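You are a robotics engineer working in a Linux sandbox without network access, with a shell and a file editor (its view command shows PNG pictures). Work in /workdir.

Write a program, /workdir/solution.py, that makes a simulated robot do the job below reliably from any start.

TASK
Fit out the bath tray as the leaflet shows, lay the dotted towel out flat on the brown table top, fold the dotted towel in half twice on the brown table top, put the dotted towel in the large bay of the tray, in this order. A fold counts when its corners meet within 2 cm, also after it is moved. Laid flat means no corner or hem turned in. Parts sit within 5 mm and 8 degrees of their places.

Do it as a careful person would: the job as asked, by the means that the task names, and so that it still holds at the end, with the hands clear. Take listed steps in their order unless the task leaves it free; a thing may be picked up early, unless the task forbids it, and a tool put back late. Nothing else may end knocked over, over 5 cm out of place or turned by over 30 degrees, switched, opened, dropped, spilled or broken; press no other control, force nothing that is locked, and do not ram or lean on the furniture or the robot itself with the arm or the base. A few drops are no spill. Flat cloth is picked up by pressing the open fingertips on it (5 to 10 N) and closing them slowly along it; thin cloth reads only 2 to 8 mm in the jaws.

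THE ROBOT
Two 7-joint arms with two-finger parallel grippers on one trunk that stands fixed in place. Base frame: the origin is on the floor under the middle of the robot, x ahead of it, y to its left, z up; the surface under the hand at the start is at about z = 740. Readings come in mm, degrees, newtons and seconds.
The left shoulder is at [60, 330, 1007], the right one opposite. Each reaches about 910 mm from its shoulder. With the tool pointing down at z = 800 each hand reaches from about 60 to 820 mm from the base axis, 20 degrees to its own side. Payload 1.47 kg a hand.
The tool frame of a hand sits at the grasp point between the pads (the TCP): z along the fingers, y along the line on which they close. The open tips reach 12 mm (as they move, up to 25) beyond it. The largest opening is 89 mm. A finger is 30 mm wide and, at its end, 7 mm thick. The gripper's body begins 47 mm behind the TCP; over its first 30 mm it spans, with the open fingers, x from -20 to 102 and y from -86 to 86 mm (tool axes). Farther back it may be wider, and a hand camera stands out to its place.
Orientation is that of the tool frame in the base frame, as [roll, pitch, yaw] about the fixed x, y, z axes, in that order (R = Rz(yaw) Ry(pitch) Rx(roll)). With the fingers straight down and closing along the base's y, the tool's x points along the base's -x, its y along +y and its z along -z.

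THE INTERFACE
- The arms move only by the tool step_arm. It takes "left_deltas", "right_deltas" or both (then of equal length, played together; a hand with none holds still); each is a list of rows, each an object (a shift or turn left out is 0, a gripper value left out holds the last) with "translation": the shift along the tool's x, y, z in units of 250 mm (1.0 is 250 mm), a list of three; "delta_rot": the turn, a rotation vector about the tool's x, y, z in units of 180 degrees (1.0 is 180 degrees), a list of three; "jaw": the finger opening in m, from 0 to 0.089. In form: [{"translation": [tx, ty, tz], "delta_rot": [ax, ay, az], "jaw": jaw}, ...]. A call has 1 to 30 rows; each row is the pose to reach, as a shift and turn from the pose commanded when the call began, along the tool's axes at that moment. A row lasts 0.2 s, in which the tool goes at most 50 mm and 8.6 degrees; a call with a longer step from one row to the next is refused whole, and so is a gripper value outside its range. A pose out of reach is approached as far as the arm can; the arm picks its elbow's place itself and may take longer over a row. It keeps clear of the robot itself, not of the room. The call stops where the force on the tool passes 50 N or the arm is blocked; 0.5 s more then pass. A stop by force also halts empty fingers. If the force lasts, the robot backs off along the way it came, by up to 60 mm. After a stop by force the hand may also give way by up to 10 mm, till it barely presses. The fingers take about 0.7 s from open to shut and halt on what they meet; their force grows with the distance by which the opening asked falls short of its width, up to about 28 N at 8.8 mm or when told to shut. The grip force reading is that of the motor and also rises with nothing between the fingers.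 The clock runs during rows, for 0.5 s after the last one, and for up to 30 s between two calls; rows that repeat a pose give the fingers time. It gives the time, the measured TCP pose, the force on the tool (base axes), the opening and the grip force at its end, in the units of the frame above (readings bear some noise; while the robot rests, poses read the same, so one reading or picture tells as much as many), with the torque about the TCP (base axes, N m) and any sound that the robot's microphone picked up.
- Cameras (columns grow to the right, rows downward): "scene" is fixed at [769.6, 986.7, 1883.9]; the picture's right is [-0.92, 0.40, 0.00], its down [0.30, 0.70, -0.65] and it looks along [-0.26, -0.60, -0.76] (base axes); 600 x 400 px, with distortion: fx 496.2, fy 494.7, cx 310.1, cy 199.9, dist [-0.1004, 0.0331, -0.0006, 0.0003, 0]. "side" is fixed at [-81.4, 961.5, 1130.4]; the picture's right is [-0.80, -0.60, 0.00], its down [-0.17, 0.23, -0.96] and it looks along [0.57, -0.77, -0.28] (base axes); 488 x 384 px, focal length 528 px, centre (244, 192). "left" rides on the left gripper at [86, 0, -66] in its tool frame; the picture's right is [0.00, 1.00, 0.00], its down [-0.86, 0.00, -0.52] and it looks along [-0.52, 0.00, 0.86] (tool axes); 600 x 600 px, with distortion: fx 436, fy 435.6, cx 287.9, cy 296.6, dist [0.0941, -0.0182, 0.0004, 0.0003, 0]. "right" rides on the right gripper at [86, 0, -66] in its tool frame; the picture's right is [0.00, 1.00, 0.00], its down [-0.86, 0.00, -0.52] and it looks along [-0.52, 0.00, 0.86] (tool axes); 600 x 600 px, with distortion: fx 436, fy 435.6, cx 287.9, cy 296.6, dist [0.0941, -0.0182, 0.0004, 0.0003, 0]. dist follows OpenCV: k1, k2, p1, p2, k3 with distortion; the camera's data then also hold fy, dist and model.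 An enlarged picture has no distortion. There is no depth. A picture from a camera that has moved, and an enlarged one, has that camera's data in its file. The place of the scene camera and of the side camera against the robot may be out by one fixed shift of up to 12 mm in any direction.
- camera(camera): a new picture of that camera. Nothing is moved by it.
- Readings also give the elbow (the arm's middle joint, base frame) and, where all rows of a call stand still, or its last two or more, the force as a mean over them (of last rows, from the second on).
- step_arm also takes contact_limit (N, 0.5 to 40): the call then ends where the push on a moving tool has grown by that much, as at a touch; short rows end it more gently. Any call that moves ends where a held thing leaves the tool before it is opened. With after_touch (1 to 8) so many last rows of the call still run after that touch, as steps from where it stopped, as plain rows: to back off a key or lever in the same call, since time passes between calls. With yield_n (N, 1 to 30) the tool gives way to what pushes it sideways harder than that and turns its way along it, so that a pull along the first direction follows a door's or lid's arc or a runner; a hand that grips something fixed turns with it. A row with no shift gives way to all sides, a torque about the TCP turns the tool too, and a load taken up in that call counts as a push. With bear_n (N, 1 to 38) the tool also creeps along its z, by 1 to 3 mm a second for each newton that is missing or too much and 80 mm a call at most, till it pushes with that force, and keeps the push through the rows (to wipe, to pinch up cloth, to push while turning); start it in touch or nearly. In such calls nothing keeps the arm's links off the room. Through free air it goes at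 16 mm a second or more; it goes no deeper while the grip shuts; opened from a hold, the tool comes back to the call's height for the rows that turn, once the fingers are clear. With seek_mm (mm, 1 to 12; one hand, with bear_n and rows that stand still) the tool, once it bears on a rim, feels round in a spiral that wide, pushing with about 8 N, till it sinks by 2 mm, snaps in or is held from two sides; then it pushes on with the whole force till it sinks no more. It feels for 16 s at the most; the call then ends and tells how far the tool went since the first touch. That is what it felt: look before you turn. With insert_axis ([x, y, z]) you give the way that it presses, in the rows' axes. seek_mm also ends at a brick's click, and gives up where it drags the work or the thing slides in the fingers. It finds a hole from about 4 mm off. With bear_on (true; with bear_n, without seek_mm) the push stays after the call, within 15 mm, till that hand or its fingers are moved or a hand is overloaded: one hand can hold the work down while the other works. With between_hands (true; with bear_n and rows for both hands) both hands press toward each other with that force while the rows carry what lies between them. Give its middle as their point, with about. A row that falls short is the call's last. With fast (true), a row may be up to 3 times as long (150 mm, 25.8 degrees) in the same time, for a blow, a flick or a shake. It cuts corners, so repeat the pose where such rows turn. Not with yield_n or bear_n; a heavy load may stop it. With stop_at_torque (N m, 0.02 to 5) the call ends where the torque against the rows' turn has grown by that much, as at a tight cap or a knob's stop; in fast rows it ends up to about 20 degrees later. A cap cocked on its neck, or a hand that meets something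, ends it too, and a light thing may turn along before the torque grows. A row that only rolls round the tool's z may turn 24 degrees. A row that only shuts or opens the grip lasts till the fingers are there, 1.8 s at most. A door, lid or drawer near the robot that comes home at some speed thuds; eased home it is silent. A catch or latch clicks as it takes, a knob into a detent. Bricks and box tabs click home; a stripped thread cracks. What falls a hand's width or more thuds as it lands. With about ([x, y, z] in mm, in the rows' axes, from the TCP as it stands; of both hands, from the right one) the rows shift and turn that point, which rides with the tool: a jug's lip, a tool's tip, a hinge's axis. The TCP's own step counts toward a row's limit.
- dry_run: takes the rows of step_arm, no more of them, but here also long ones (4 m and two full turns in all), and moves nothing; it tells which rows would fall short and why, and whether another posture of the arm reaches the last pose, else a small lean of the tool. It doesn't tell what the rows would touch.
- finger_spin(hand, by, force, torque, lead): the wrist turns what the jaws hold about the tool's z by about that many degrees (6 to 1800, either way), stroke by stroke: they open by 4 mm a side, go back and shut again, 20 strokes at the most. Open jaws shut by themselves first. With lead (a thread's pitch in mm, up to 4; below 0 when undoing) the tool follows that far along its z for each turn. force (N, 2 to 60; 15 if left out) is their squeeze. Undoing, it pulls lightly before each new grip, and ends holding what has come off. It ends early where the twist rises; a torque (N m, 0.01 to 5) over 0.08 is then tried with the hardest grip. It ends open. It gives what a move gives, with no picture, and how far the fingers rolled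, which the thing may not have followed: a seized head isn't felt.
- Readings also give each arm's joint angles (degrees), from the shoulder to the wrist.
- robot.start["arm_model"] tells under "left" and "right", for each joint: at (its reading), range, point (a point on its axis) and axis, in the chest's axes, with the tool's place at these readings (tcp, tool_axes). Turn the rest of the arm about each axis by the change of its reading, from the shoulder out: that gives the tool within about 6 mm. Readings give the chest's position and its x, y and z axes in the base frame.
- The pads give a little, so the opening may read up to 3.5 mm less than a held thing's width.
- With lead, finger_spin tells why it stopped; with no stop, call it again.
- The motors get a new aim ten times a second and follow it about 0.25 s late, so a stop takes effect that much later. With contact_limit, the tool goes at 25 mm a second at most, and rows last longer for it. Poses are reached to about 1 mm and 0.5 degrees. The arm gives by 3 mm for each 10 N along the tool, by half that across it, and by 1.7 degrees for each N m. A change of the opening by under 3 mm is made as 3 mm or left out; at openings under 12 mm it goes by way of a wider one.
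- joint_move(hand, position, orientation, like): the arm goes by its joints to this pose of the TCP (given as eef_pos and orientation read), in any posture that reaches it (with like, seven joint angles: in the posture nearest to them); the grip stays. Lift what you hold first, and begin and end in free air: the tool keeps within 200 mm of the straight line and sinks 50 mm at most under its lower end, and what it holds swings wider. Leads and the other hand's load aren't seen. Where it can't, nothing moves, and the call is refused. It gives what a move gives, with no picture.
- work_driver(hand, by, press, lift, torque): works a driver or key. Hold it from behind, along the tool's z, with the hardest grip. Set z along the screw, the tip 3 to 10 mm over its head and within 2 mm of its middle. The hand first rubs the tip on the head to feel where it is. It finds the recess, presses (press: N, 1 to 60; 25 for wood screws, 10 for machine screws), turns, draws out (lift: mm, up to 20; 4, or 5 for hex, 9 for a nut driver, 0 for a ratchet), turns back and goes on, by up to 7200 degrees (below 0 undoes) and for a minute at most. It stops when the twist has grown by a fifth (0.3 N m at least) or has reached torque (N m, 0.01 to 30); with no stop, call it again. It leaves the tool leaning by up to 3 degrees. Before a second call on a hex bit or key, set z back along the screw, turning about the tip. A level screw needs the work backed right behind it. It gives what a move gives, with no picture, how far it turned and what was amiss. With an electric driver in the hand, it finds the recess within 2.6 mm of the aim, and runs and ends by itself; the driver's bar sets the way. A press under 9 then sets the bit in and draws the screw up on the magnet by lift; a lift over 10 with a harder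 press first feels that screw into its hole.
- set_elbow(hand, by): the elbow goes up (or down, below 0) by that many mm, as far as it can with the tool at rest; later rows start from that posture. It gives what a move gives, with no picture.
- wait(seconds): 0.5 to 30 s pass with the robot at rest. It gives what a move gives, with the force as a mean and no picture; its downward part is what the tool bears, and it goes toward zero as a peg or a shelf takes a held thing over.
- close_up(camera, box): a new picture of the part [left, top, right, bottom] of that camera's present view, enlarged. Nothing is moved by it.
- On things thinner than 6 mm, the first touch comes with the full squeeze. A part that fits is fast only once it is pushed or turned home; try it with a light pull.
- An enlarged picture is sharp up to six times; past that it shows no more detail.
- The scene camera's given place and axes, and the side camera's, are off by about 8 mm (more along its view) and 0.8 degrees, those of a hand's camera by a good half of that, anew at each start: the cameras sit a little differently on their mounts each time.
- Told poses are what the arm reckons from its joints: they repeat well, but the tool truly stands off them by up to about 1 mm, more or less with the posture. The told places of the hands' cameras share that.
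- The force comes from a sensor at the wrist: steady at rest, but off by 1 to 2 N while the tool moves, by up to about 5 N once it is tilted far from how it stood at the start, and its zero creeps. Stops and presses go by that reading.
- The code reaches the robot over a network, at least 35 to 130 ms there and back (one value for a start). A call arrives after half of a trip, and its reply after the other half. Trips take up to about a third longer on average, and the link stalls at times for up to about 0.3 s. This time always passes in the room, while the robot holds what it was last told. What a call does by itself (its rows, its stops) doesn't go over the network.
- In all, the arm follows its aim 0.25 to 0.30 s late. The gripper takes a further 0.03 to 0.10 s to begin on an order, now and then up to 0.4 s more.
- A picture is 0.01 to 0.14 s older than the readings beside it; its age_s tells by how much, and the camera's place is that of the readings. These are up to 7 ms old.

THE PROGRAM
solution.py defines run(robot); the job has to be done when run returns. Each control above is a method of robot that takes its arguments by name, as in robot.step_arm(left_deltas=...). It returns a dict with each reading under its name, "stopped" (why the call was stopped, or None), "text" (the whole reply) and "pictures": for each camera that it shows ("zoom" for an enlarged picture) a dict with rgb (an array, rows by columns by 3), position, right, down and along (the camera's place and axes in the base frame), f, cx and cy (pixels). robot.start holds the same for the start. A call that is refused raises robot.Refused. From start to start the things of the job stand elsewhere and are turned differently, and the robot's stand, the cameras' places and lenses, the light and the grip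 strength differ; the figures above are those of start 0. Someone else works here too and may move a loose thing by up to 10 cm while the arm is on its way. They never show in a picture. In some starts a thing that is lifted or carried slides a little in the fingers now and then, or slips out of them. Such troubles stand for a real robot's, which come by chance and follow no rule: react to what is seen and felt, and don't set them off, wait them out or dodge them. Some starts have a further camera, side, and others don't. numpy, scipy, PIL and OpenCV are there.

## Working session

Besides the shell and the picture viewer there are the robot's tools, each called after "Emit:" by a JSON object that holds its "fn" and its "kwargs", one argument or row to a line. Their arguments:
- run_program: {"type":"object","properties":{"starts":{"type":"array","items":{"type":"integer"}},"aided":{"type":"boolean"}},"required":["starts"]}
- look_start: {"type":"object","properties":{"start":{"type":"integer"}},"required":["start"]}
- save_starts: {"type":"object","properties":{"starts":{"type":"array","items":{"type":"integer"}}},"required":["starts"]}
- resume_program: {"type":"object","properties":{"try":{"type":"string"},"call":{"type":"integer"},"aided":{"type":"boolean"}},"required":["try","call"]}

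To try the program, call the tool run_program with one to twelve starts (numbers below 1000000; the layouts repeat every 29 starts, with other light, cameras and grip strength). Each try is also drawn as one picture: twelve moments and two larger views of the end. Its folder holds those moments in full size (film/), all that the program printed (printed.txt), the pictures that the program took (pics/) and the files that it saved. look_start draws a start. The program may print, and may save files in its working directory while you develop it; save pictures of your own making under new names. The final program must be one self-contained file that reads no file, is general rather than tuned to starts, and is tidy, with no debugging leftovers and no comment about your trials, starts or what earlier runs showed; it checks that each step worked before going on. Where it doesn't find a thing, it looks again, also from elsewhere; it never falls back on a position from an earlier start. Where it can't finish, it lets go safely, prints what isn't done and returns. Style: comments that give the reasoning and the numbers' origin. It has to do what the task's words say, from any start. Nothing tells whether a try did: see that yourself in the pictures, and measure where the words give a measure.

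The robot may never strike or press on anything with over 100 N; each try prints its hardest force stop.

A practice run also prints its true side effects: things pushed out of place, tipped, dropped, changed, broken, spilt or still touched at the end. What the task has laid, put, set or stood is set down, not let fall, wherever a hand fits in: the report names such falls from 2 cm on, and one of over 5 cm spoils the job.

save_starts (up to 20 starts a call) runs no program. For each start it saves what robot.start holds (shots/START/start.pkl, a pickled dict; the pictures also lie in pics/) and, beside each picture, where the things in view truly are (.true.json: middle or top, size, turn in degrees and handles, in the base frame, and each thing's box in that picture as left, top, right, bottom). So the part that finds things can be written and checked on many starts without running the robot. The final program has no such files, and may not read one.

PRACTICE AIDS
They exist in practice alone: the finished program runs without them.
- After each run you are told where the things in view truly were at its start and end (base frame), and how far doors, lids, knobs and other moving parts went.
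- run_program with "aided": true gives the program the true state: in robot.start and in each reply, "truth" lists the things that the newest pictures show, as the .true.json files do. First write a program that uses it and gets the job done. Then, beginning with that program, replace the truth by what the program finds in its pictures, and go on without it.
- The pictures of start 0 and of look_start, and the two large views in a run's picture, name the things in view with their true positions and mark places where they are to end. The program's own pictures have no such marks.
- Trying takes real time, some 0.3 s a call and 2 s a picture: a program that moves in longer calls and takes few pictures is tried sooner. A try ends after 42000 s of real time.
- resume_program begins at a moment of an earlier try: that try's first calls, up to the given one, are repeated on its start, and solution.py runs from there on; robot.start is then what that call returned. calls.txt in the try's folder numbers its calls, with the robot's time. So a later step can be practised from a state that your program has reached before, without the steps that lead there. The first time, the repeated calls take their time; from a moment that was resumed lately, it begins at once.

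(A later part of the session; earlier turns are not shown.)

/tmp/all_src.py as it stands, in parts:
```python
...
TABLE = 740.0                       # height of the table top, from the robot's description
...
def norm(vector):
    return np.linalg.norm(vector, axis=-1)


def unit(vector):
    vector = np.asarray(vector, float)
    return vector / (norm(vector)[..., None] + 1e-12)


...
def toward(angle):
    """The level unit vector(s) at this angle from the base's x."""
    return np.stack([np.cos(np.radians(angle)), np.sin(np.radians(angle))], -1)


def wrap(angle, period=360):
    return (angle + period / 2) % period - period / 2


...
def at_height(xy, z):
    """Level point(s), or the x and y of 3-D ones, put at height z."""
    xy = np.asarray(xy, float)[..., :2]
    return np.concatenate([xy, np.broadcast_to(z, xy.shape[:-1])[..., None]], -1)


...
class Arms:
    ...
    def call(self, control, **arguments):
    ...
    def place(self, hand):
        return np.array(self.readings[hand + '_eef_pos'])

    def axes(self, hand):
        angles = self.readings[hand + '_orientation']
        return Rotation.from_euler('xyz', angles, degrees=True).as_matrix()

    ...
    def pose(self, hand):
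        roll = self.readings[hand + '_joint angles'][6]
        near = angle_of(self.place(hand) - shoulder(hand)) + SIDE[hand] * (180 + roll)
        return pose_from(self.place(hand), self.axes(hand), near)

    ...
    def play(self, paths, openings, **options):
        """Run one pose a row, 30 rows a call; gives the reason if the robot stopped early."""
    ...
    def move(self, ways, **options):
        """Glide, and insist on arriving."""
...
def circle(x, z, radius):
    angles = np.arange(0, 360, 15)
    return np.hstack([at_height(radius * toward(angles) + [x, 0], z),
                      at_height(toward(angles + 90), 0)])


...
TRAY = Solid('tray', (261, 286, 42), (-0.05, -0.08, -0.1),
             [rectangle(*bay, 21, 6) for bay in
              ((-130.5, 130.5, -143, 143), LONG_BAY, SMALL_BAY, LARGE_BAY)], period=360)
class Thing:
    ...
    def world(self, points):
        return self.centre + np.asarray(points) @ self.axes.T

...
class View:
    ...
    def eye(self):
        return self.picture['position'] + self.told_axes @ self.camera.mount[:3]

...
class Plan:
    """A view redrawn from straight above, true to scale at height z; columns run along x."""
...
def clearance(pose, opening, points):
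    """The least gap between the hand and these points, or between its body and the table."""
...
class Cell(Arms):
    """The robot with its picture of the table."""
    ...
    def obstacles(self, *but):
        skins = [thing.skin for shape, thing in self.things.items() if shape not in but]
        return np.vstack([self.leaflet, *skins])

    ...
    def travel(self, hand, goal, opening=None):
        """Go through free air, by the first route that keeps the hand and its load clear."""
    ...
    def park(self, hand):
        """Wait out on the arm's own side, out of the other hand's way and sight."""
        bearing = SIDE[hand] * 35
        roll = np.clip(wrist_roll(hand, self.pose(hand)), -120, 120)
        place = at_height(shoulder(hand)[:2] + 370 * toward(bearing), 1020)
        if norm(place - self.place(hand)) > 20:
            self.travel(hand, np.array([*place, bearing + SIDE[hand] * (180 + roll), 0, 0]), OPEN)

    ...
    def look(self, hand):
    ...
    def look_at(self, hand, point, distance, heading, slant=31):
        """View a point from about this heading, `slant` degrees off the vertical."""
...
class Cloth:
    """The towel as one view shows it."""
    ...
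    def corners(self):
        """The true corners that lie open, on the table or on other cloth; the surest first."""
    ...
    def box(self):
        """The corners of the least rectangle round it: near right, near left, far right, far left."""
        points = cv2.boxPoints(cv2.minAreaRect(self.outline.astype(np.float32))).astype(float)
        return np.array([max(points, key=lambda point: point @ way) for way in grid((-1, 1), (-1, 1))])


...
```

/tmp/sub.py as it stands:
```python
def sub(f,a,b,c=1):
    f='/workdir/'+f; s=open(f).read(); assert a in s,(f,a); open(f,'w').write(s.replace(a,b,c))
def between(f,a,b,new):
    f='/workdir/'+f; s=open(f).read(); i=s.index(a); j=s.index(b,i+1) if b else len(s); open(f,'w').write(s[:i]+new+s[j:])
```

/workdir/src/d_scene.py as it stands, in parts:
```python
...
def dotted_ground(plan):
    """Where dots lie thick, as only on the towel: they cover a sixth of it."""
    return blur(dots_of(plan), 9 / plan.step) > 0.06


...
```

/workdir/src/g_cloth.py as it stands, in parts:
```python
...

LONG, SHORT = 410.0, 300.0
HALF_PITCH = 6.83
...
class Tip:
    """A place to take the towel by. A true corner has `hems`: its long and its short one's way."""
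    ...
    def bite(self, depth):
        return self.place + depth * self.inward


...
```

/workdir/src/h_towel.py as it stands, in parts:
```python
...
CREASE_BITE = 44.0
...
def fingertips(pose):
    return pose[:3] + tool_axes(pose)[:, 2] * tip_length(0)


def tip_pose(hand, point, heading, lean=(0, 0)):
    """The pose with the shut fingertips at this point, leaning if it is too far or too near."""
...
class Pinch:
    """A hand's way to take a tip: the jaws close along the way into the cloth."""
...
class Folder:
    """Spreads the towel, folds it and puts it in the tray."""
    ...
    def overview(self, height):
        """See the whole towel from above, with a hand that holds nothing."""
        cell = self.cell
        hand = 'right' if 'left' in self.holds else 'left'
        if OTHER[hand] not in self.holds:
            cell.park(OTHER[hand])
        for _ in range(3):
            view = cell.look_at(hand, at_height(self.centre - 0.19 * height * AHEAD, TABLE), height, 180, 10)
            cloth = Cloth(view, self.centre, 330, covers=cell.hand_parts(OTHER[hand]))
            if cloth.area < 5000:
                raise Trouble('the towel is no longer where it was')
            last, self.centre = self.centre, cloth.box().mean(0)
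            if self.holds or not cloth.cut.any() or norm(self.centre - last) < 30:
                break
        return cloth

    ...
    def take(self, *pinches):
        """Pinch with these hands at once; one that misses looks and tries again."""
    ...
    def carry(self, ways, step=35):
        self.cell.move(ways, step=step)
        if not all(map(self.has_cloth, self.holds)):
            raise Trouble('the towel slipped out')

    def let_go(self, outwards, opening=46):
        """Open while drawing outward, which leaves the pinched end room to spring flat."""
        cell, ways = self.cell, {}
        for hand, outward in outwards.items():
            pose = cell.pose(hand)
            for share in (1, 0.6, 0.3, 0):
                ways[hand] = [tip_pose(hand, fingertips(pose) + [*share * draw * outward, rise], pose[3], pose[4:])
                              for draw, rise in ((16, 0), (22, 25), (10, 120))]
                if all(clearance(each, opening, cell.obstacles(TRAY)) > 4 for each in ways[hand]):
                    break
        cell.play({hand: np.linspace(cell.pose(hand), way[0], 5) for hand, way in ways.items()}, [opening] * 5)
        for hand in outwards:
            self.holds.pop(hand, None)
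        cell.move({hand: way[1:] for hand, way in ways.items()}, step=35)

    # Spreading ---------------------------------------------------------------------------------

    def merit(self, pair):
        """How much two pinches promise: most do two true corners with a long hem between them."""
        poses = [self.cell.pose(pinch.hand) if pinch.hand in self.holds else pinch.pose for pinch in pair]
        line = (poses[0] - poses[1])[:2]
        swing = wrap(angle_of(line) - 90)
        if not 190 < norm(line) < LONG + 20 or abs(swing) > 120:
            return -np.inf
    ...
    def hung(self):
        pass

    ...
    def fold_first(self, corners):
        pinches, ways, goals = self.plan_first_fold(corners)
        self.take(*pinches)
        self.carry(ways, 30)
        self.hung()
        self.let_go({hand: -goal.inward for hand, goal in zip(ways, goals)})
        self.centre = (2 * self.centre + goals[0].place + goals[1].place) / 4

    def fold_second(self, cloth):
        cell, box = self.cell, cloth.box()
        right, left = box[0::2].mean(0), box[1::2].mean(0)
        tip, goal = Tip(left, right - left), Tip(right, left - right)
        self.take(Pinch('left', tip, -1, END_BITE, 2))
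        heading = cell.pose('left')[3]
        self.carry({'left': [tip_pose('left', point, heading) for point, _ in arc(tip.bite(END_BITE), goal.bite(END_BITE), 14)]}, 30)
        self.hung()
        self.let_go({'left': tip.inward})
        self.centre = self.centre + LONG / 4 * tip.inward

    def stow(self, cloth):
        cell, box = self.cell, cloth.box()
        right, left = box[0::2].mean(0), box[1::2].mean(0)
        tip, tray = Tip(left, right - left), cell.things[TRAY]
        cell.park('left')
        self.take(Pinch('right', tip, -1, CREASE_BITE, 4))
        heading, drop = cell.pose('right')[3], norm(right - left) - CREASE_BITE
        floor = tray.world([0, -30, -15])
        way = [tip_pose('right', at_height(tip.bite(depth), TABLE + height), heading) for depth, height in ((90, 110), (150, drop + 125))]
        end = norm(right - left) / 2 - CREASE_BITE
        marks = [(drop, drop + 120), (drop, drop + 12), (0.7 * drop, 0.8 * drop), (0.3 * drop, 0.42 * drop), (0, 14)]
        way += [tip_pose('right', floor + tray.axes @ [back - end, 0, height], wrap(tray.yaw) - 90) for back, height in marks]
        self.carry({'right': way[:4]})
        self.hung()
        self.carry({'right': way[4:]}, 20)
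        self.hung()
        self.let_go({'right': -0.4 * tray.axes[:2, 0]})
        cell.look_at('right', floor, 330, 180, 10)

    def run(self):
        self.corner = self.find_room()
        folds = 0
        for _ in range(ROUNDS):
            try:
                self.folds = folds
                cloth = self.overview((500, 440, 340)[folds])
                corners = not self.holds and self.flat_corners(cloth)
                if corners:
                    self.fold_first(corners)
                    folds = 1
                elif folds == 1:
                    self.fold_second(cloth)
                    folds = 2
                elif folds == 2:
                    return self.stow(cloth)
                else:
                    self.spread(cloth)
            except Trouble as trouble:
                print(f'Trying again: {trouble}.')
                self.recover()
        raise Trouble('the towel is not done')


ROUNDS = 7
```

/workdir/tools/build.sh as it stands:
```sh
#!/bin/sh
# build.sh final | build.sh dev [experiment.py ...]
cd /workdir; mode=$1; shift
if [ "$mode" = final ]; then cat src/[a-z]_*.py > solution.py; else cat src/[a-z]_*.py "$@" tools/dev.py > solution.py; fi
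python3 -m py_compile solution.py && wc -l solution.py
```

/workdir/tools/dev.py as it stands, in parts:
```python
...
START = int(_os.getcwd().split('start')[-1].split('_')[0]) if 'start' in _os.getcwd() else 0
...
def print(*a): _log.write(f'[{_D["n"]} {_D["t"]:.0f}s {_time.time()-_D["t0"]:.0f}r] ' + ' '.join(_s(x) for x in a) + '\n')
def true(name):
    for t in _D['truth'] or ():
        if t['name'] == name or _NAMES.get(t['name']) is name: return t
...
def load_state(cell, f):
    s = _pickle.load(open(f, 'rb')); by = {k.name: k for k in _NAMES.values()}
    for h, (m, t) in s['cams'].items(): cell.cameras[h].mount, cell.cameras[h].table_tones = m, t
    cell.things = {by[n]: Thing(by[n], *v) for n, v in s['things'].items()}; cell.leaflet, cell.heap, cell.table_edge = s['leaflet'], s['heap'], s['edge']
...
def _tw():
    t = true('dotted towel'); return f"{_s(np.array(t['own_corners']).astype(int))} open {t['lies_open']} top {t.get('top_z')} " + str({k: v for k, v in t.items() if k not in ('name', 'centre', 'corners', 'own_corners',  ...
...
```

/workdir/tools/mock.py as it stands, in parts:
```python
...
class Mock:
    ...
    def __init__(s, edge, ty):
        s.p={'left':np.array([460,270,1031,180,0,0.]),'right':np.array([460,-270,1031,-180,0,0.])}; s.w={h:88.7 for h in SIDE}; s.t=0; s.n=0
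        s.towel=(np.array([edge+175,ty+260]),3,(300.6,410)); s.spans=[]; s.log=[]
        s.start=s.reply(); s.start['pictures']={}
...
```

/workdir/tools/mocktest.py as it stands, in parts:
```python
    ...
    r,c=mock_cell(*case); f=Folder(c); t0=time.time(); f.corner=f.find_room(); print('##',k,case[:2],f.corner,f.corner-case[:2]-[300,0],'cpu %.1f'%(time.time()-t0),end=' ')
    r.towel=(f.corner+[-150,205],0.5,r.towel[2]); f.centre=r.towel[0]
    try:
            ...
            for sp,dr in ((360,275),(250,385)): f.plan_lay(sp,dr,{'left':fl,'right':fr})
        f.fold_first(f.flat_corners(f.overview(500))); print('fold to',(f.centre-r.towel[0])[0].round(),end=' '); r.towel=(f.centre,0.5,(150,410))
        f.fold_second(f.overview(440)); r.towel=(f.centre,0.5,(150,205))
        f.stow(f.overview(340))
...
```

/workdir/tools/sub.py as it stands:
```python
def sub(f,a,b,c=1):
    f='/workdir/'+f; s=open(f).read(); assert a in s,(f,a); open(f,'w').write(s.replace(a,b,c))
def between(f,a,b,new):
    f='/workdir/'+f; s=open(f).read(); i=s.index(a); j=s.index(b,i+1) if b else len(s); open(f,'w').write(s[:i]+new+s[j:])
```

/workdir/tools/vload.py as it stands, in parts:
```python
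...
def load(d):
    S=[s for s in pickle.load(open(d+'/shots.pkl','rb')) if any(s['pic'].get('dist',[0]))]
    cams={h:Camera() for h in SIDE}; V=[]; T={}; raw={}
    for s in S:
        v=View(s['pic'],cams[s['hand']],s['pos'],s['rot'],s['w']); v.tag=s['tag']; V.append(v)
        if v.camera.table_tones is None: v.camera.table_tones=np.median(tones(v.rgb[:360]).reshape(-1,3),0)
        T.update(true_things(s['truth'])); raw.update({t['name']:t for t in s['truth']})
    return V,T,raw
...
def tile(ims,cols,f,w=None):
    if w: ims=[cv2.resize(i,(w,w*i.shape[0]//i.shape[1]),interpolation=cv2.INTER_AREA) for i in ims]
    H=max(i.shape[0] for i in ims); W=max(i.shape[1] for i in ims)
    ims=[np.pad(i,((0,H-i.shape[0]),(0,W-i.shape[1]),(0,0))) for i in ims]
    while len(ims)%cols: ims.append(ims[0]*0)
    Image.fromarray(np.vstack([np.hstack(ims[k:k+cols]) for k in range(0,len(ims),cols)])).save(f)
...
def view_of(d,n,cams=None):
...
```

View /tmp/v/a.png

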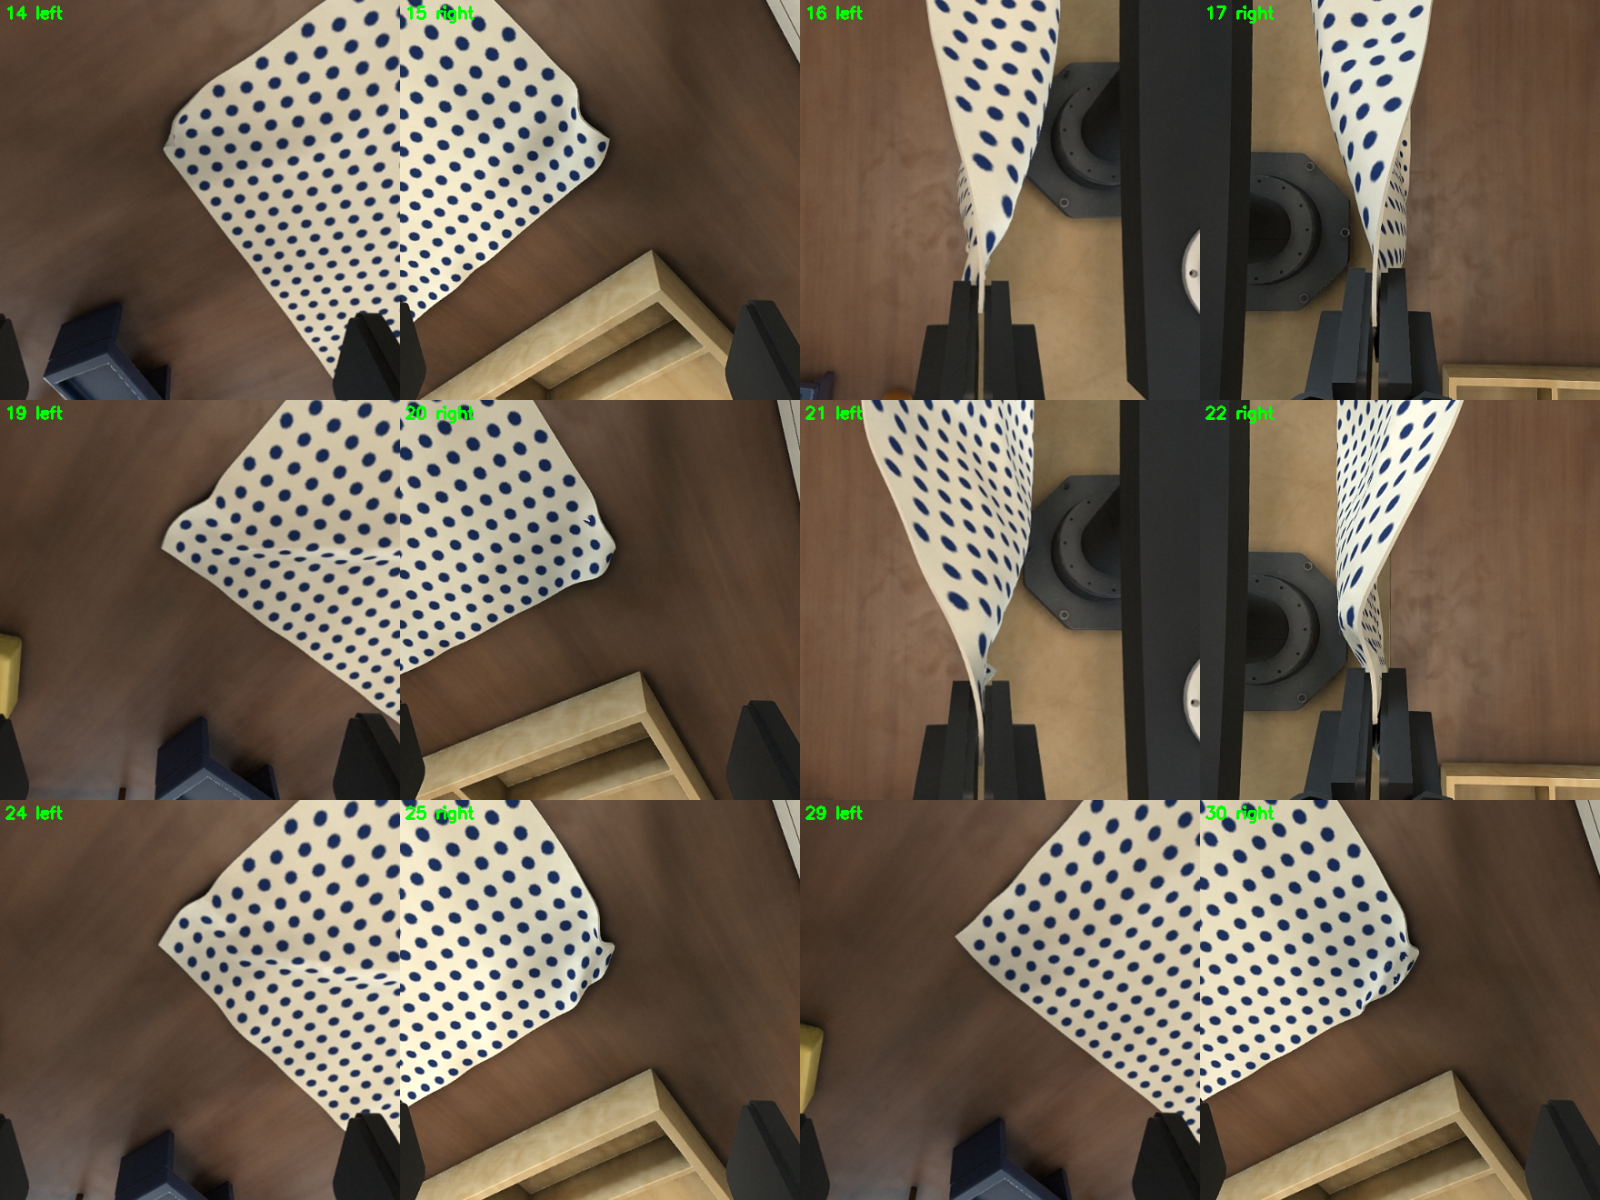

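```bash
cd /workdir; cat > /tmp/a.py <<'E'
exec(open('/workdir/tools/cview.py').read())
ims=[]
for d,n in (('012_start18',13),('012_start18',33),('012_start6',14),('012_start28',29),('012_start25',36),('012_start5',21)):
    v=view_of(d,n); p=Plan(v,v.eye[:2]-450,v.eye[:2]+450,743,1.5); c=np.median(p.xy[dotted_ground(p)],0)
    C=Cloth(v,c,330); b=C.box(); dd=cKDTree(C.dots).query(C.dots,7)[0]
    print(d,n,v.eye.round(),len(C.dots),'pitch',np.median(dd[:,1:3]).round(2),np.median(dd[:,3:]).round(2),'box',norm(b[0]-b[1]).round(),norm(b[0]-b[2]).round(),[(t.place.round().tolist(),round(float(t.score),2),round(float(t.free),2)) for t in C.corners() if norm(b-t.place).min()<30])
    for q in b[:2]:
        i,j=((q-C.plan.low)/.6).astype(int); sl=np.s_[j-80:j+80,i-60:i+100]
        im=np.clip(C.plan.rgb[sl],0,255).astype(np.uint8); m=np.dstack([C.mask[sl],C.white[sl],C.plan.seen[sl]]).astype(np.uint8)*200
        for t in C.dots:
            u=((t-C.plan.low)/.6-[i-60,j-80]).round().astype(int); cv2.circle(m,tuple(map(int,u)),2,(0,0,0),-1)
        ims.append(np.vstack([im,m]))
tile(ims,6,'/tmp/v/a.png',240)
E
python3 /tmp/a.py; grep -n "def dots_of" -A22 src/d_scene.py
```

```text
012_start18 13 [ 527.  120. 1232.] 662 pitch 13.75 15.28 box 414.0 325.0 [([681.0, -74.0], 0.77, 1.0), ([361.0, -91.0], 0.63, 0.53), ([683.0, -52.0], 0.79, 0.26), ([668.0, 311.0], 0.8, 0.22)]
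012_start18 33 [ 528.  124. 1233.] 687 pitch 13.71 15.22 box 416.0 329.0 [([675.0, 316.0], 0.98, 1.0), ([361.0, -77.0], 0.74, 0.0)]
012_start6 14 [ 521.  152. 1233.] 678 pitch 13.83 15.48 box 434.0 330.0 [([665.0, 358.0], 0.95, 1.0), ([367.0, 359.0], 0.9, 1.0), ([355.0, -56.0], 0.81, 0.67)]
012_start28 29 [ 562.  109. 1234.] 688 pitch 13.7 15.32 box 414.0 325.0 [([699.0, 300.0], 0.97, 1.0), ([384.0, 299.0], 0.9, 0.87), ([400.0, -108.0], 1.0, 0.27), ([377.0, 276.0], 0.65, 0.33)]
012_start25 36 [ 512.  203. 1232.] 691 pitch 13.9 15.6 box 466.0 332.0 [([348.0, -9.0], 0.86, 0.47)]
012_start5 21 [ 519.  119. 1232.] 676 pitch 13.67 15.2 box 414.0 325.0 [([363.0, -71.0], 0.96, 1.0), ([651.0, 328.0], 0.88, 0.27), ([356.0, -48.0], 0.63, 0.4), ([356.0, 328.0], 0.69, 0.0)]
35:def dots_of(plan):
36-    """Mask of the towel's navy dots: round, some 6.5 across, and set in white."""
37-    red = plan.tones[..., 0] + plan.tones[..., 2]
38-    ground = cv2.morphologyEx(red.astype(np.float32), cv2.MORPH_CLOSE, disc(5.5 / plan.step))
39-    dark = ((ground - red > 0.55) & (ground > -0.3) & plan.seen).astype(np.uint8)
40-    count, labels, stats, _ = cv2.connectedComponentsWithStats(dark, connectivity=4)
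41-    cells = np.maximum(stats[:, cv2.CC_STAT_AREA], 1)
42-    blueness = np.bincount(labels.ravel(), (plan.tones[..., 1] - plan.tones[..., 0]).ravel(), count)
43-    good = (cells * plan.step ** 2 > 6) & (cells * plan.step ** 2 < 160) & (blueness / cells > 0.5)
44-    return good[labels] & (dark > 0)
45-
46-
47-def dotted_ground(plan):
48-    """Where dots lie thick, as only on the towel: they cover a sixth of it."""
49-    return blur(dots_of(plan), 9 / plan.step) > 0.06
50-
51-
52-def find_leaflet(views, low, high, covers):
53-    """Points on the leaflet, a 420 wide board that leans back from a foot plate 193 deep.
54-
55-    It is found by its lower edge: a step from dark to pale of just that length, with paper
56-    behind it and the redder table in front of it and beside it.
57-    """
```

View /tmp/v/a.png

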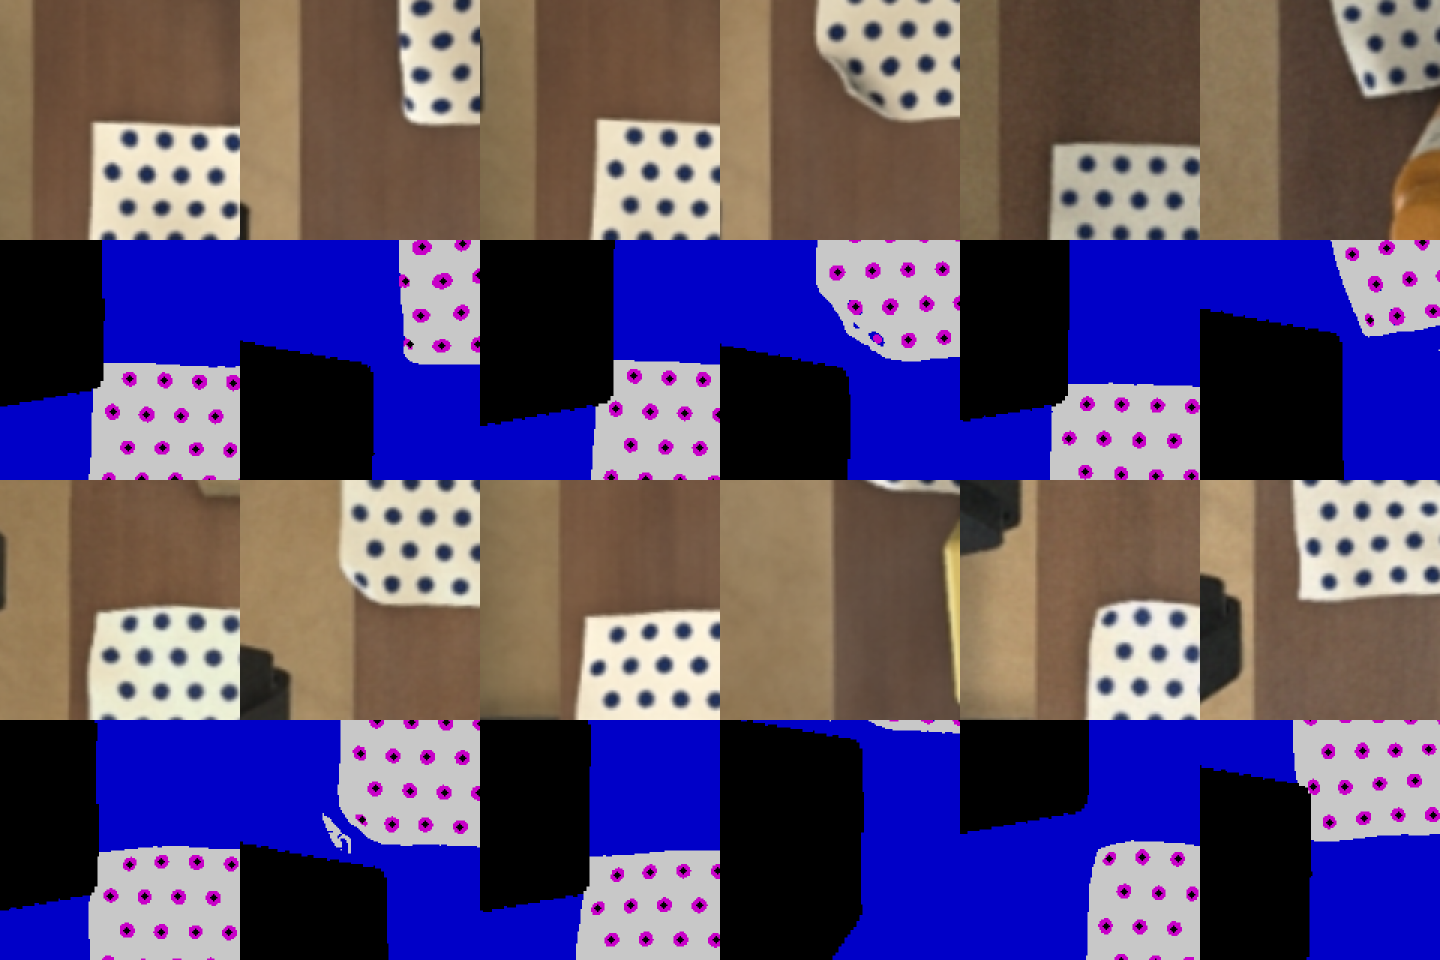

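```bash
cd /workdir; sed -i 's/LONG, SHORT = 410.0, 300.0/LONG, SHORT = 410.0, 320.0/' src/g_cloth.py; sed -i 's/0.19 \* height/0.24 * height/; s/(500, 440, 340)/(520, 440, 340)/' src/h_towel.py; sed -i 's/(300.6,410)/(320,410)/' tools/mock.py
for s in 25 27 11 5; do echo $s; grep TOP runs/012_start$s/log.txt | cut -c1-150 | head -7; done
cat > exp/r.py <<'E'


# ---- resume experiment helpers
def resumed(robot, run):
    cell = Cell(robot); load_state(cell, f'/workdir/runs/{run}_start{START}/state.pkl'); f = Folder(cell); f.folds = 0
    f.centre = np.array(true('dotted towel')['centre'][:2], float); return cell, f
def peek(cell, tag):
    for cam in ('scene', 'left', 'right'):
        cell.call('camera', camera=cam)
        if true('dotted towel'): break
    print('PEEK', tag, _tw())
def tcorners(): return np.array(true('dotted towel')['own_corners'], float)
def stroke(cell, hand, place, inward, gap, start=60, end=-15, step=12):
    ps = [Pinch(hand, Tip(place, inward), fc, 36) for fc in (1, -1)]
    p = min(ps, key=lambda p: abs(p.pose[3] - cell.pose(hand)[3]) + 1000 * (1 - p.inward @ p.tip.inward)); h = p.pose[3]
    P = lambda d, z: tip_pose(hand, at_height(p.tip.bite(d), TABLE + z), h)
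    cell.travel(hand, P(13, 120), 0); cell.look(hand)
    cell.move({hand: [P(start, 20), P(start, gap)]}); cell.move({hand: [P(end, gap)]}, step=step); cell.move({hand: [P(end, 30), P(13, 120)]}); cell.look(hand)
E
cat > exp/r1.py <<'E'
def run(robot):
    cell, f = resumed(robot, '012')
    cl = f.overview(520); box = cl.box(); T = tcorners()
    for k, q in enumerate(box):
        t = T[norm(T[:, :2] - q).argmin()]
        if t[2] > 743:
            hand = ('right', 'left')[k % 2]; inward = unit(box[k ^ 1] - q) + unit(box[k ^ 2] - q)
            stroke(cell, hand, q, inward, 4); peek(cell, f'stroke {k} {t}')
    f.overview(520)
E
tools/build.sh dev exp/r.py exp/r1.py
```

```text
25
[40 72s 272r] TOP spread view4 area 0.255 [[604,8,741],[708,-49,759],[502,-15,742],[432,18,741]] open 0.23 top 797.0  tips [<pt 693,-46 a134 s0.22 f1.
[62 119s 823r] TOP spread view9 area 0.334 [[463,200,745],[536,230,742],[599,51,754],[509,7,742]] open 0.3 top 790.0  tips [<C- 506,10 a55 s0.99 f1.0>
[97 177s 1520r] TOP spread view16 area 0.479 [[660,311,745],[455,215,742],[502,7,741],[647,26,753]] open 0.44 top 779.0  tips [<C- 658,316 a-103 s0.86
[116 217s 1990r] TOP spread view20 area 1.061 [[660,392,750],[346,393,741],[346,-20,741],[655,10,754]] open 0.96 top 758.0  tips [<C- 659,398 a-128 s0
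[138 263s 2443r] TOP spread view25 area 1.105 [[347,416,741],[654,401,751],[660,11,745],[344,6,749]] open 0.99 top 755.0  tips [<C+ 658,3 a137 s0.84 f
[160 313s 2874r] TOP spread view30 area 1.092 [[362,415,744],[673,387,753],[668,5,742],[357,5,749]] open 0.97 top 755.0  tips [<C+ 668,2 a131 s0.97 f1
[189 365s 3340r] TOP spread view36 area 1.108 [[664,396,742],[349,392,741],[352,-12,744],[662,8,751]] open 0.98 top 751.0  tips [<C- 663,400 a-140 s1.
27
[40 72s 296r] TOP spread view4 area 0.221 [[485,-97,741],[575,-148,747],[410,-86,752],[314,-134,741]] open 0.2 top 808.0  tips [<C- 317,-125 a5 s0.95 
[76 135s 1090r] TOP spread view11 area 0.604 [[329,72,741],[437,-30,761],[600,97,743],[651,260,741]] open 0.55 top 769.0  tips [<C- 329,79 a-16 s1.00 
[98 182s 1550r] TOP spread view16 area 0.906 [[665,-67,751],[353,-66,751],[428,320,741],[650,286,749]] open 0.81 top 772.0  tips [<C+ 668,-68 a139 s1.
[116 212s 1743r] TOP spread view20 area 0.898 [[617,-117,748],[337,-94,752],[393,292,741],[638,243,748]] open 0.8 top 773.0  tips [<C+ 618,-116 a131 s
[138 256s 2241r] TOP spread view25 area 1.062 [[361,-106,741],[654,-59,757],[648,308,742],[355,293,759]] open 0.95 top 772.0  tips [<C- 360,-100 a47 s
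[160 299s 2702r] TOP spread view30 area 1.049 [[666,-75,744],[376,-61,741],[354,321,741],[653,302,754]] open 0.93 top 770.0  tips [<C+ 355,330 a-47 s1
[182 346s 3104r] TOP spread view35 area 1.054 [[644,-74,756],[366,-67,741],[357,316,741],[654,295,762]] open 0.94 top 772.0  tips [<C+ 359,325 a-51 s1
11
[19 35s 136r] TOP spread view4 area 0.197 [[638,-24,741],[700,-104,748],[512,-16,771],[461,-7,741]] open 0.19 top 810.0  tips [<C- 466,-12 a-10 s0.68 
[53 101s 778r] TOP spread view10 area 0.202 [[634,-20,741],[667,-101,753],[499,-17,756],[455,-6,741]] open 0.19 top 804.0  tips [<C- 460,-11 a-10 s0.6
[63 123s 851r] TOP spread view13 area 0.203 [[634,-20,741],[667,-101,753],[499,-17,756],[455,-6,741]] open 0.19 top 804.0  tips [<C- 460,-12 a-10 s0.6
[94 184s 1566r] TOP spread view18 area 0.204 [[628,-20,741],[671,-100,748],[503,-20,753],[448,-7,741]] open 0.19 top 802.0  tips [<C- 454,-13 a-10 s0.
[124 237s 2224r] TOP spread view23 area 0.212 [[623,-32,741],[670,-109,745],[496,-23,757],[443,-7,741]] open 0.2 top 807.0  tips [<C- 449,-12 a-11 s0.
[146 290s 2932r] TOP spread view28 area 0.510 [[548,-118,741],[724,-129,767],[710,238,741],[657,274,741]] open 0.47 top 781.0  tips [<C- 554,-123 a41 
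[168 336s 3343r] TOP spread view33 area 1.062 [[724,-121,741],[415,-110,750],[415,295,741],[727,270,770]] open 0.97 top 770.0  tips [<C+ 419,287 a-46 
5
[33 61s 238r] TOP spread view4 area 0.227 [[603,-34,741],[717,-81,748],[509,-25,756],[437,-36,741]] open 0.21 top 802.0  tips [<C- 437,-36 a-5 s1.00 f
[54 103s 709r] TOP spread view9 area 0.619 [[495,98,749],[642,-81,741],[396,226,742],[656,385,748]] open 0.57 top 774.0  tips [<C+ 405,224 a-8 s1.00 f
[69 133s 1056r] TOP spread view11 area 0.313 [[529,244,741],[624,-11,741],[411,292,751],[674,161,741]] open 0.3 top 782.0  tips [<pt 409,291 a-45 s0.3
[91 178s 1469r] TOP spread view16 area 0.979 [[377,-58,746],[680,-53,754],[637,318,747],[416,342,757]] open 0.91 top 770.0  tips [<C- 375,-60 a44 s1.0
[113 223s 1853r] TOP spread view21 area 1.017 [[658,-61,746],[366,-69,741],[359,344,741],[671,315,757]] open 0.95 top 763.0  tips [<C- 363,-71 a47 s0.
[134 269s 2400r] TOP spread view26 area 0.839 [[690,197,754],[652,-52,755],[338,-58,670],[335,248,734]] open 0.81 top 773.0  tips [<C+ 331,-72 a36 s1.
[152 305s 2899r] TOP spread view30 area 0.720 [[668,199,741],[652,-50,753],[337,-44,665],[405,223,741]] open 0.7 top 769.0  tips [<pt 667,202 a-130 s0
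1943 solution.py
```

Emit:
{"fn": "resume_program", "kwargs": {
  "try": "012_start18",
  "call": 109,
  "aided": true
}}

```text
start 18: the program ran to its end; ended at 236 s after 18 calls; force stops 0; side effects: none; picture: runs/013_start18/film.png
truly, at the start (base frame, mm): bottle stand middle [439.0, 316.0, 765.0], turned -89.0 degrees; small shampoo bottle middle [423.0, 465.0, 785.0], turned 150.0 degrees; small conditioner bottle middle [429.0, 242.0, 785.0], turned 57.0 degrees; small body wash bottle middle [496.0, 414.0, 785.0], turned 30.0 degrees; blue soap dish middle [663.0, 318.0, 765.0], turned 67.0 degrees; yuzu soap middle [728.0, 462.0, 753.0], turned -159.0 degrees; dotted towel middle [564.0, 29.0, 760.0], its own corners [[571.0, 30.0, 741.0], [669.0, -25.0, 746.0], [464.0, 15.0, 760.0], [398.0, 48.0, 741.0]], 23% lying open; brown table top top [690.0, 0.0, 740.0], turned -90.0 degrees; large bay of the tray top [525.0, -330.0, 746.0], turned -90.0 degrees; cypress bath tray middle [525.0, -300.0, 761.0], turned -90.0 degrees
truly, at the end (base frame, mm): bottle stand middle [626.0, 592.0, 765.0], turned -60.0 degrees; small shampoo bottle middle [423.0, 465.0, 785.0], turned 150.0 degrees; small conditioner bottle middle [405.0, 593.0, 785.0], turned 114.0 degrees; small body wash bottle middle [485.0, 593.0, 785.0], turned 51.0 degrees; blue soap dish middle [535.0, 452.0, 765.0], turned 83.0 degrees; yuzu soap middle [725.0, 472.0, 753.0], turned -158.0 degrees; dotted towel middle [517.0, 134.0, 741.0], its own corners [[357.0, -73.0, 741.0], [675.0, -62.0, 741.0], [680.0, 334.0, 750.0], [366.0, 321.0, 751.0]], 98% lying open; brown table top top [690.0, 0.0, 740.0], turned -90.0 degrees; large bay of the tray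 top [525.0, -330.0, 746.0], turned -90.0 degrees; cypress bath tray middle [525.0, -300.0, 761.0], turned -90.0 degrees
  return _methods._mean(a, axis=axis, dtype=dtype,
  ret = um.true_divide(
```

Emit:
{"fn": "resume_program", "kwargs": {
  "try": "012_start25",
  "call": 116,
  "aided": true
}}

```text
start 25: the program ran to its end; ended at 243 s after 19 calls; force stops 0; side effects: none; picture: runs/014_start25/film.png
truly, at the start (base frame, mm): bottle stand middle [565.0, 186.0, 765.0], turned -165.0 degrees; small shampoo bottle middle [419.0, 207.0, 785.0], turned -142.0 degrees; small conditioner bottle middle [685.0, 293.0, 785.0], turned -62.0 degrees; small body wash bottle middle [632.0, 432.0, 785.0], turned -107.0 degrees; blue soap dish middle [506.0, 409.0, 765.0], turned 161.0 degrees; yuzu soap middle [414.0, 436.0, 753.0], turned 176.0 degrees; dotted towel middle [595.0, 8.0, 761.0], its own corners [[604.0, 8.0, 741.0], [708.0, -49.0, 759.0], [502.0, -15.0, 742.0], [432.0, 18.0, 741.0]], 23% lying open; brown table top top [690.0, -50.0, 740.0], turned -90.0 degrees; large bay of the tray top [525.0, -380.0, 746.0], turned -90.0 degrees; cypress bath tray middle [525.0, -350.0, 761.0], turned -90.0 degrees
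truly, at the end (base frame, mm): bottle stand middle [718.0, 548.0, 765.0], turned -131.0 degrees; small shampoo bottle middle [405.0, 542.0, 785.0], turned -92.0 degrees; small conditioner bottle middle [485.0, 543.0, 785.0], turned -32.0 degrees; small body wash bottle middle [632.0, 432.0, 785.0], turned -107.0 degrees; blue soap dish middle [536.0, 453.0, 765.0], turned 165.0 degrees; yuzu soap middle [414.0, 436.0, 753.0], turned 176.0 degrees; dotted towel middle [501.0, 190.0, 742.0], its own corners [[661.0, 393.0, 747.0], [346.0, 392.0, 741.0], [346.0, -20.0, 741.0], [669.0, -2.0, 748.0]], 97% lying open; brown table top top [690.0, -50.0, 740.0], turned -90.0 degrees; large bay of the tray top [525.0, -380.0, 746.0], turned -90.0 degrees; cypress bath tray middle [525.0, -350.0, 761.0], turned -90.0 degrees
  return _methods._mean(a, axis=axis, dtype=dtype,
  ret = um.true_divide(
```

```bash
cd /workdir; ls -dt runs/* | head -3; for d in $(ls -dt runs/* | head -2); do stat -c '%w %y' $d/log.txt; grep -E 'TOP|PEEK|END|Error|Trouble' $d/log.txt | cut -c1-170; done
```

```text
runs/014_start25
runs/013_start18
runs/012_start15
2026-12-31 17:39:33.298869923 +0000 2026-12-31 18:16:55.134964480 +0000
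[2 218s 2117r] TOP spread view0 area 1.000 [[660,392,750],[346,393,741],[346,-20,741],[655,10,754]] open 0.96 top 758.0  tips [<C- 342,-18 a48 s1.00 f1.0>,<C- 660,397 a-1
[9 229s 2173r] PEEK stroke 2 [655.  10. 754.] [[660,392,750],[346,392,741],[346,-20,741],[669,-2,748]] open 0.97 top 757.0 
[16 237s 2223r] PEEK stroke 3 [660. 392. 750.] [[661,393,747],[346,392,741],[346,-20,741],[669,-2,748]] open 0.97 top 757.0 
[19 243s 2242r] TOP spread view5 area 1.011 [[661,393,747],[346,392,741],[346,-20,741],[669,-2,748]] open 0.97 top 757.0  tips [<C- 342,-17 a48 s1.00 f1.0>,<C- 660,398 a-
[19 243s 2242r] END
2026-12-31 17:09:27.302793750 +0000 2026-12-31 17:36:37.154862494 +0000
[2 216s 1518r] TOP spread view0 area 0.958 [[361,-79,741],[678,-59,741],[682,322,751],[382,309,750]] open 0.94 top 758.0  tips [<C- 356,-76 a47 s1.00 f1.0>,<C- 680,325 a-
[9 224s 1570r] PEEK stroke 1 [382. 309. 750.] [[357,-73,741],[675,-62,741],[679,333,751],[366,321,751]] open 0.98 top 755.0 
[16 233s 1620r] PEEK stroke 3 [682. 322. 751.] [[357,-73,741],[675,-62,741],[680,334,750],[366,321,751]] open 0.98 top 755.0 
[18 236s 1630r] TOP spread view5 area 0.992 [[357,-73,741],[675,-62,741],[680,334,750],[366,321,751]] open 0.98 top 755.0  tips [<C- 352,-70 a45 s1.00 f1.0>,<C- 676,338 a
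[18 236s 1630r] END
```

```bash
cd /workdir
cat > /tmp/e.py <<'E'
exec(open('/workdir/tools/sub.py').read())
between('src/h_towel.py','    def let_go(','    # Spreading ---','''    def let_go(self, outwards, layers=1, reach=24):
        """Open, and lay the pinched end flat with the inner finger, as the cloth keeps a bend.

        The finger swings round the bend, so it presses the end down and does not drag the towel.
        """
        cell, paths = self.cell, {}
        for hand, outward in outwards.items():
            pose = cell.pose(hand)
            root = at_height(fingertips(pose), TABLE + 2 * layers)
            for share in (1, 0.75, 0.5, 0):
                swing = [(5, 8), (11, 8), (15, 12), (15, 18), *(reach * toward([50, 25, 0, 0]) + [15, 0])]
                paths[hand] = [tip_pose(hand, root + [*share * out * outward, rise], pose[3])
                               for out, rise in swing + [(reach + 15, 25), (25, 65), (10, 105)]]
                if all(clearance(each, 30, cell.obstacles()) > 3 for each in paths[hand]):
                    break
        for hand in outwards:
            self.holds.pop(hand, None)
        cell.play(paths, [30] * 11)

''')
between('src/h_towel.py','    def stow(','    def run(','''    def stow(self, cloth):
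        cell, box = self.cell, cloth.box()
        right, left = box[0::2].mean(0), box[1::2].mean(0)
        tip, tray = Tip(left, right - left) if BY_CREASE else Tip(right, left - right), cell.things[TRAY]
        cell.park('left')
        self.take(Pinch('right', tip, -1 if BY_CREASE else 1, CREASE_BITE, 4))
        heading, drop = cell.pose('right')[3], norm(right - left) - CREASE_BITE
        floor = tray.world([0, -30, -15])
        way = [tip_pose('right', at_height(tip.bite(depth), TABLE + height), heading) for depth, height in ((90, 110), (150, drop + 125))]
        end = norm(right - left) / 2 - CREASE_BITE - 10
        marks = [(drop - 25, drop + 120, 0), (drop - 25, drop + 12, 25), (0.55 * drop, 0.8 * drop, 25), (0.22 * drop, 0.42 * drop, 20), (0, 14, 0)]
        way += [tip_pose('right', floor + tray.axes @ [back - end, 0, height], wrap(tray.yaw) - 270, lean * tray.axes[:2, 0]) for back, height, lean in marks]
        self.carry({'right': way[:4]})
        self.hung()
        self.carry({'right': way[4:]}, 20)
        self.hung()
        self.let_go({'right': -tray.axes[:2, 0]}, 7)
        cell.look_at('right', floor, 330, 180, 10)

''')
sub('src/h_towel.py',"self.let_go({hand: -goal.inward for hand, goal in zip(ways, goals)})","self.let_go({hand: -goal.inward for hand, goal in zip(ways, goals)}, 2)")
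sub('src/h_towel.py',"self.let_go({'left': tip.inward})","self.let_go({'left': tip.inward}, 4)")
sub('src/h_towel.py',"ROUNDS = 7","ROUNDS = 7\nBY_CREASE = False")
E
python3 /tmp/e.py
cat > exp/r2.py <<'E'
def _hung(self):
    for h in self.holds: self.cell.look(h)
    self.cell.call('camera', camera='side' if 'side' in CAMS else 'scene'); print('PEEK hung', _tw())
Folder.hung = _hung
def run(robot):
    global CAMS, ROUNDS
    CAMS = _pickle.load(open(f'/workdir/shots/{START}/start.pkl', 'rb'))['pictures']; ROUNDS = 3
    cell, f = resumed(robot, '012')
    cl = f.overview(520); box = cl.box(); T = tcorners()
    for k, q in enumerate(box):
        t = T[norm(T[:, :2] - q).argmin()]
        if t[2] > (752 if START == 25 else 743):
            stroke(cell, ('right', 'left')[k % 2], q, unit(box[k ^ 1] - q) + unit(box[k ^ 2] - q), 4)
    f.run(); print('TOP stowed view%d' % (_D['views'] - 1), _tw())
E
tools/build.sh dev exp/r.py exp/r2.py; sed -i 's/\[-150,205\]/[-160,205]/; s/(150,410)/(160,410)/; s/(150,205)/(160,205)/; s/\[300,0\]/[320,0]/' tools/mocktest.py; python3 tools/mocktest.py 1 4 | cut -c1-300
```

```text
1953 solution.py
## 1 (345.0, -157.0) [683. -32.] [ 18. 125.] cpu 1.1 fold to -80.0  sim 206 cpu 12
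    call 81 right [ 485. -330.  802. -270.    7.   -0.] gap 0
    call 82 right [ 476. -330.  786. -270.    0.    0.] gap 0
## 4 (395.0, -257.0) [ 733. -132.] [ 18. 125.] cpu 1.0 fold to 80.0  sim 207 cpu 12
    call 82 right [ 535. -430.  802. -270.    7.    0.] gap 0
    call 83 right [ 526. -430.  786. -270.    0.    0.] gap 0
```

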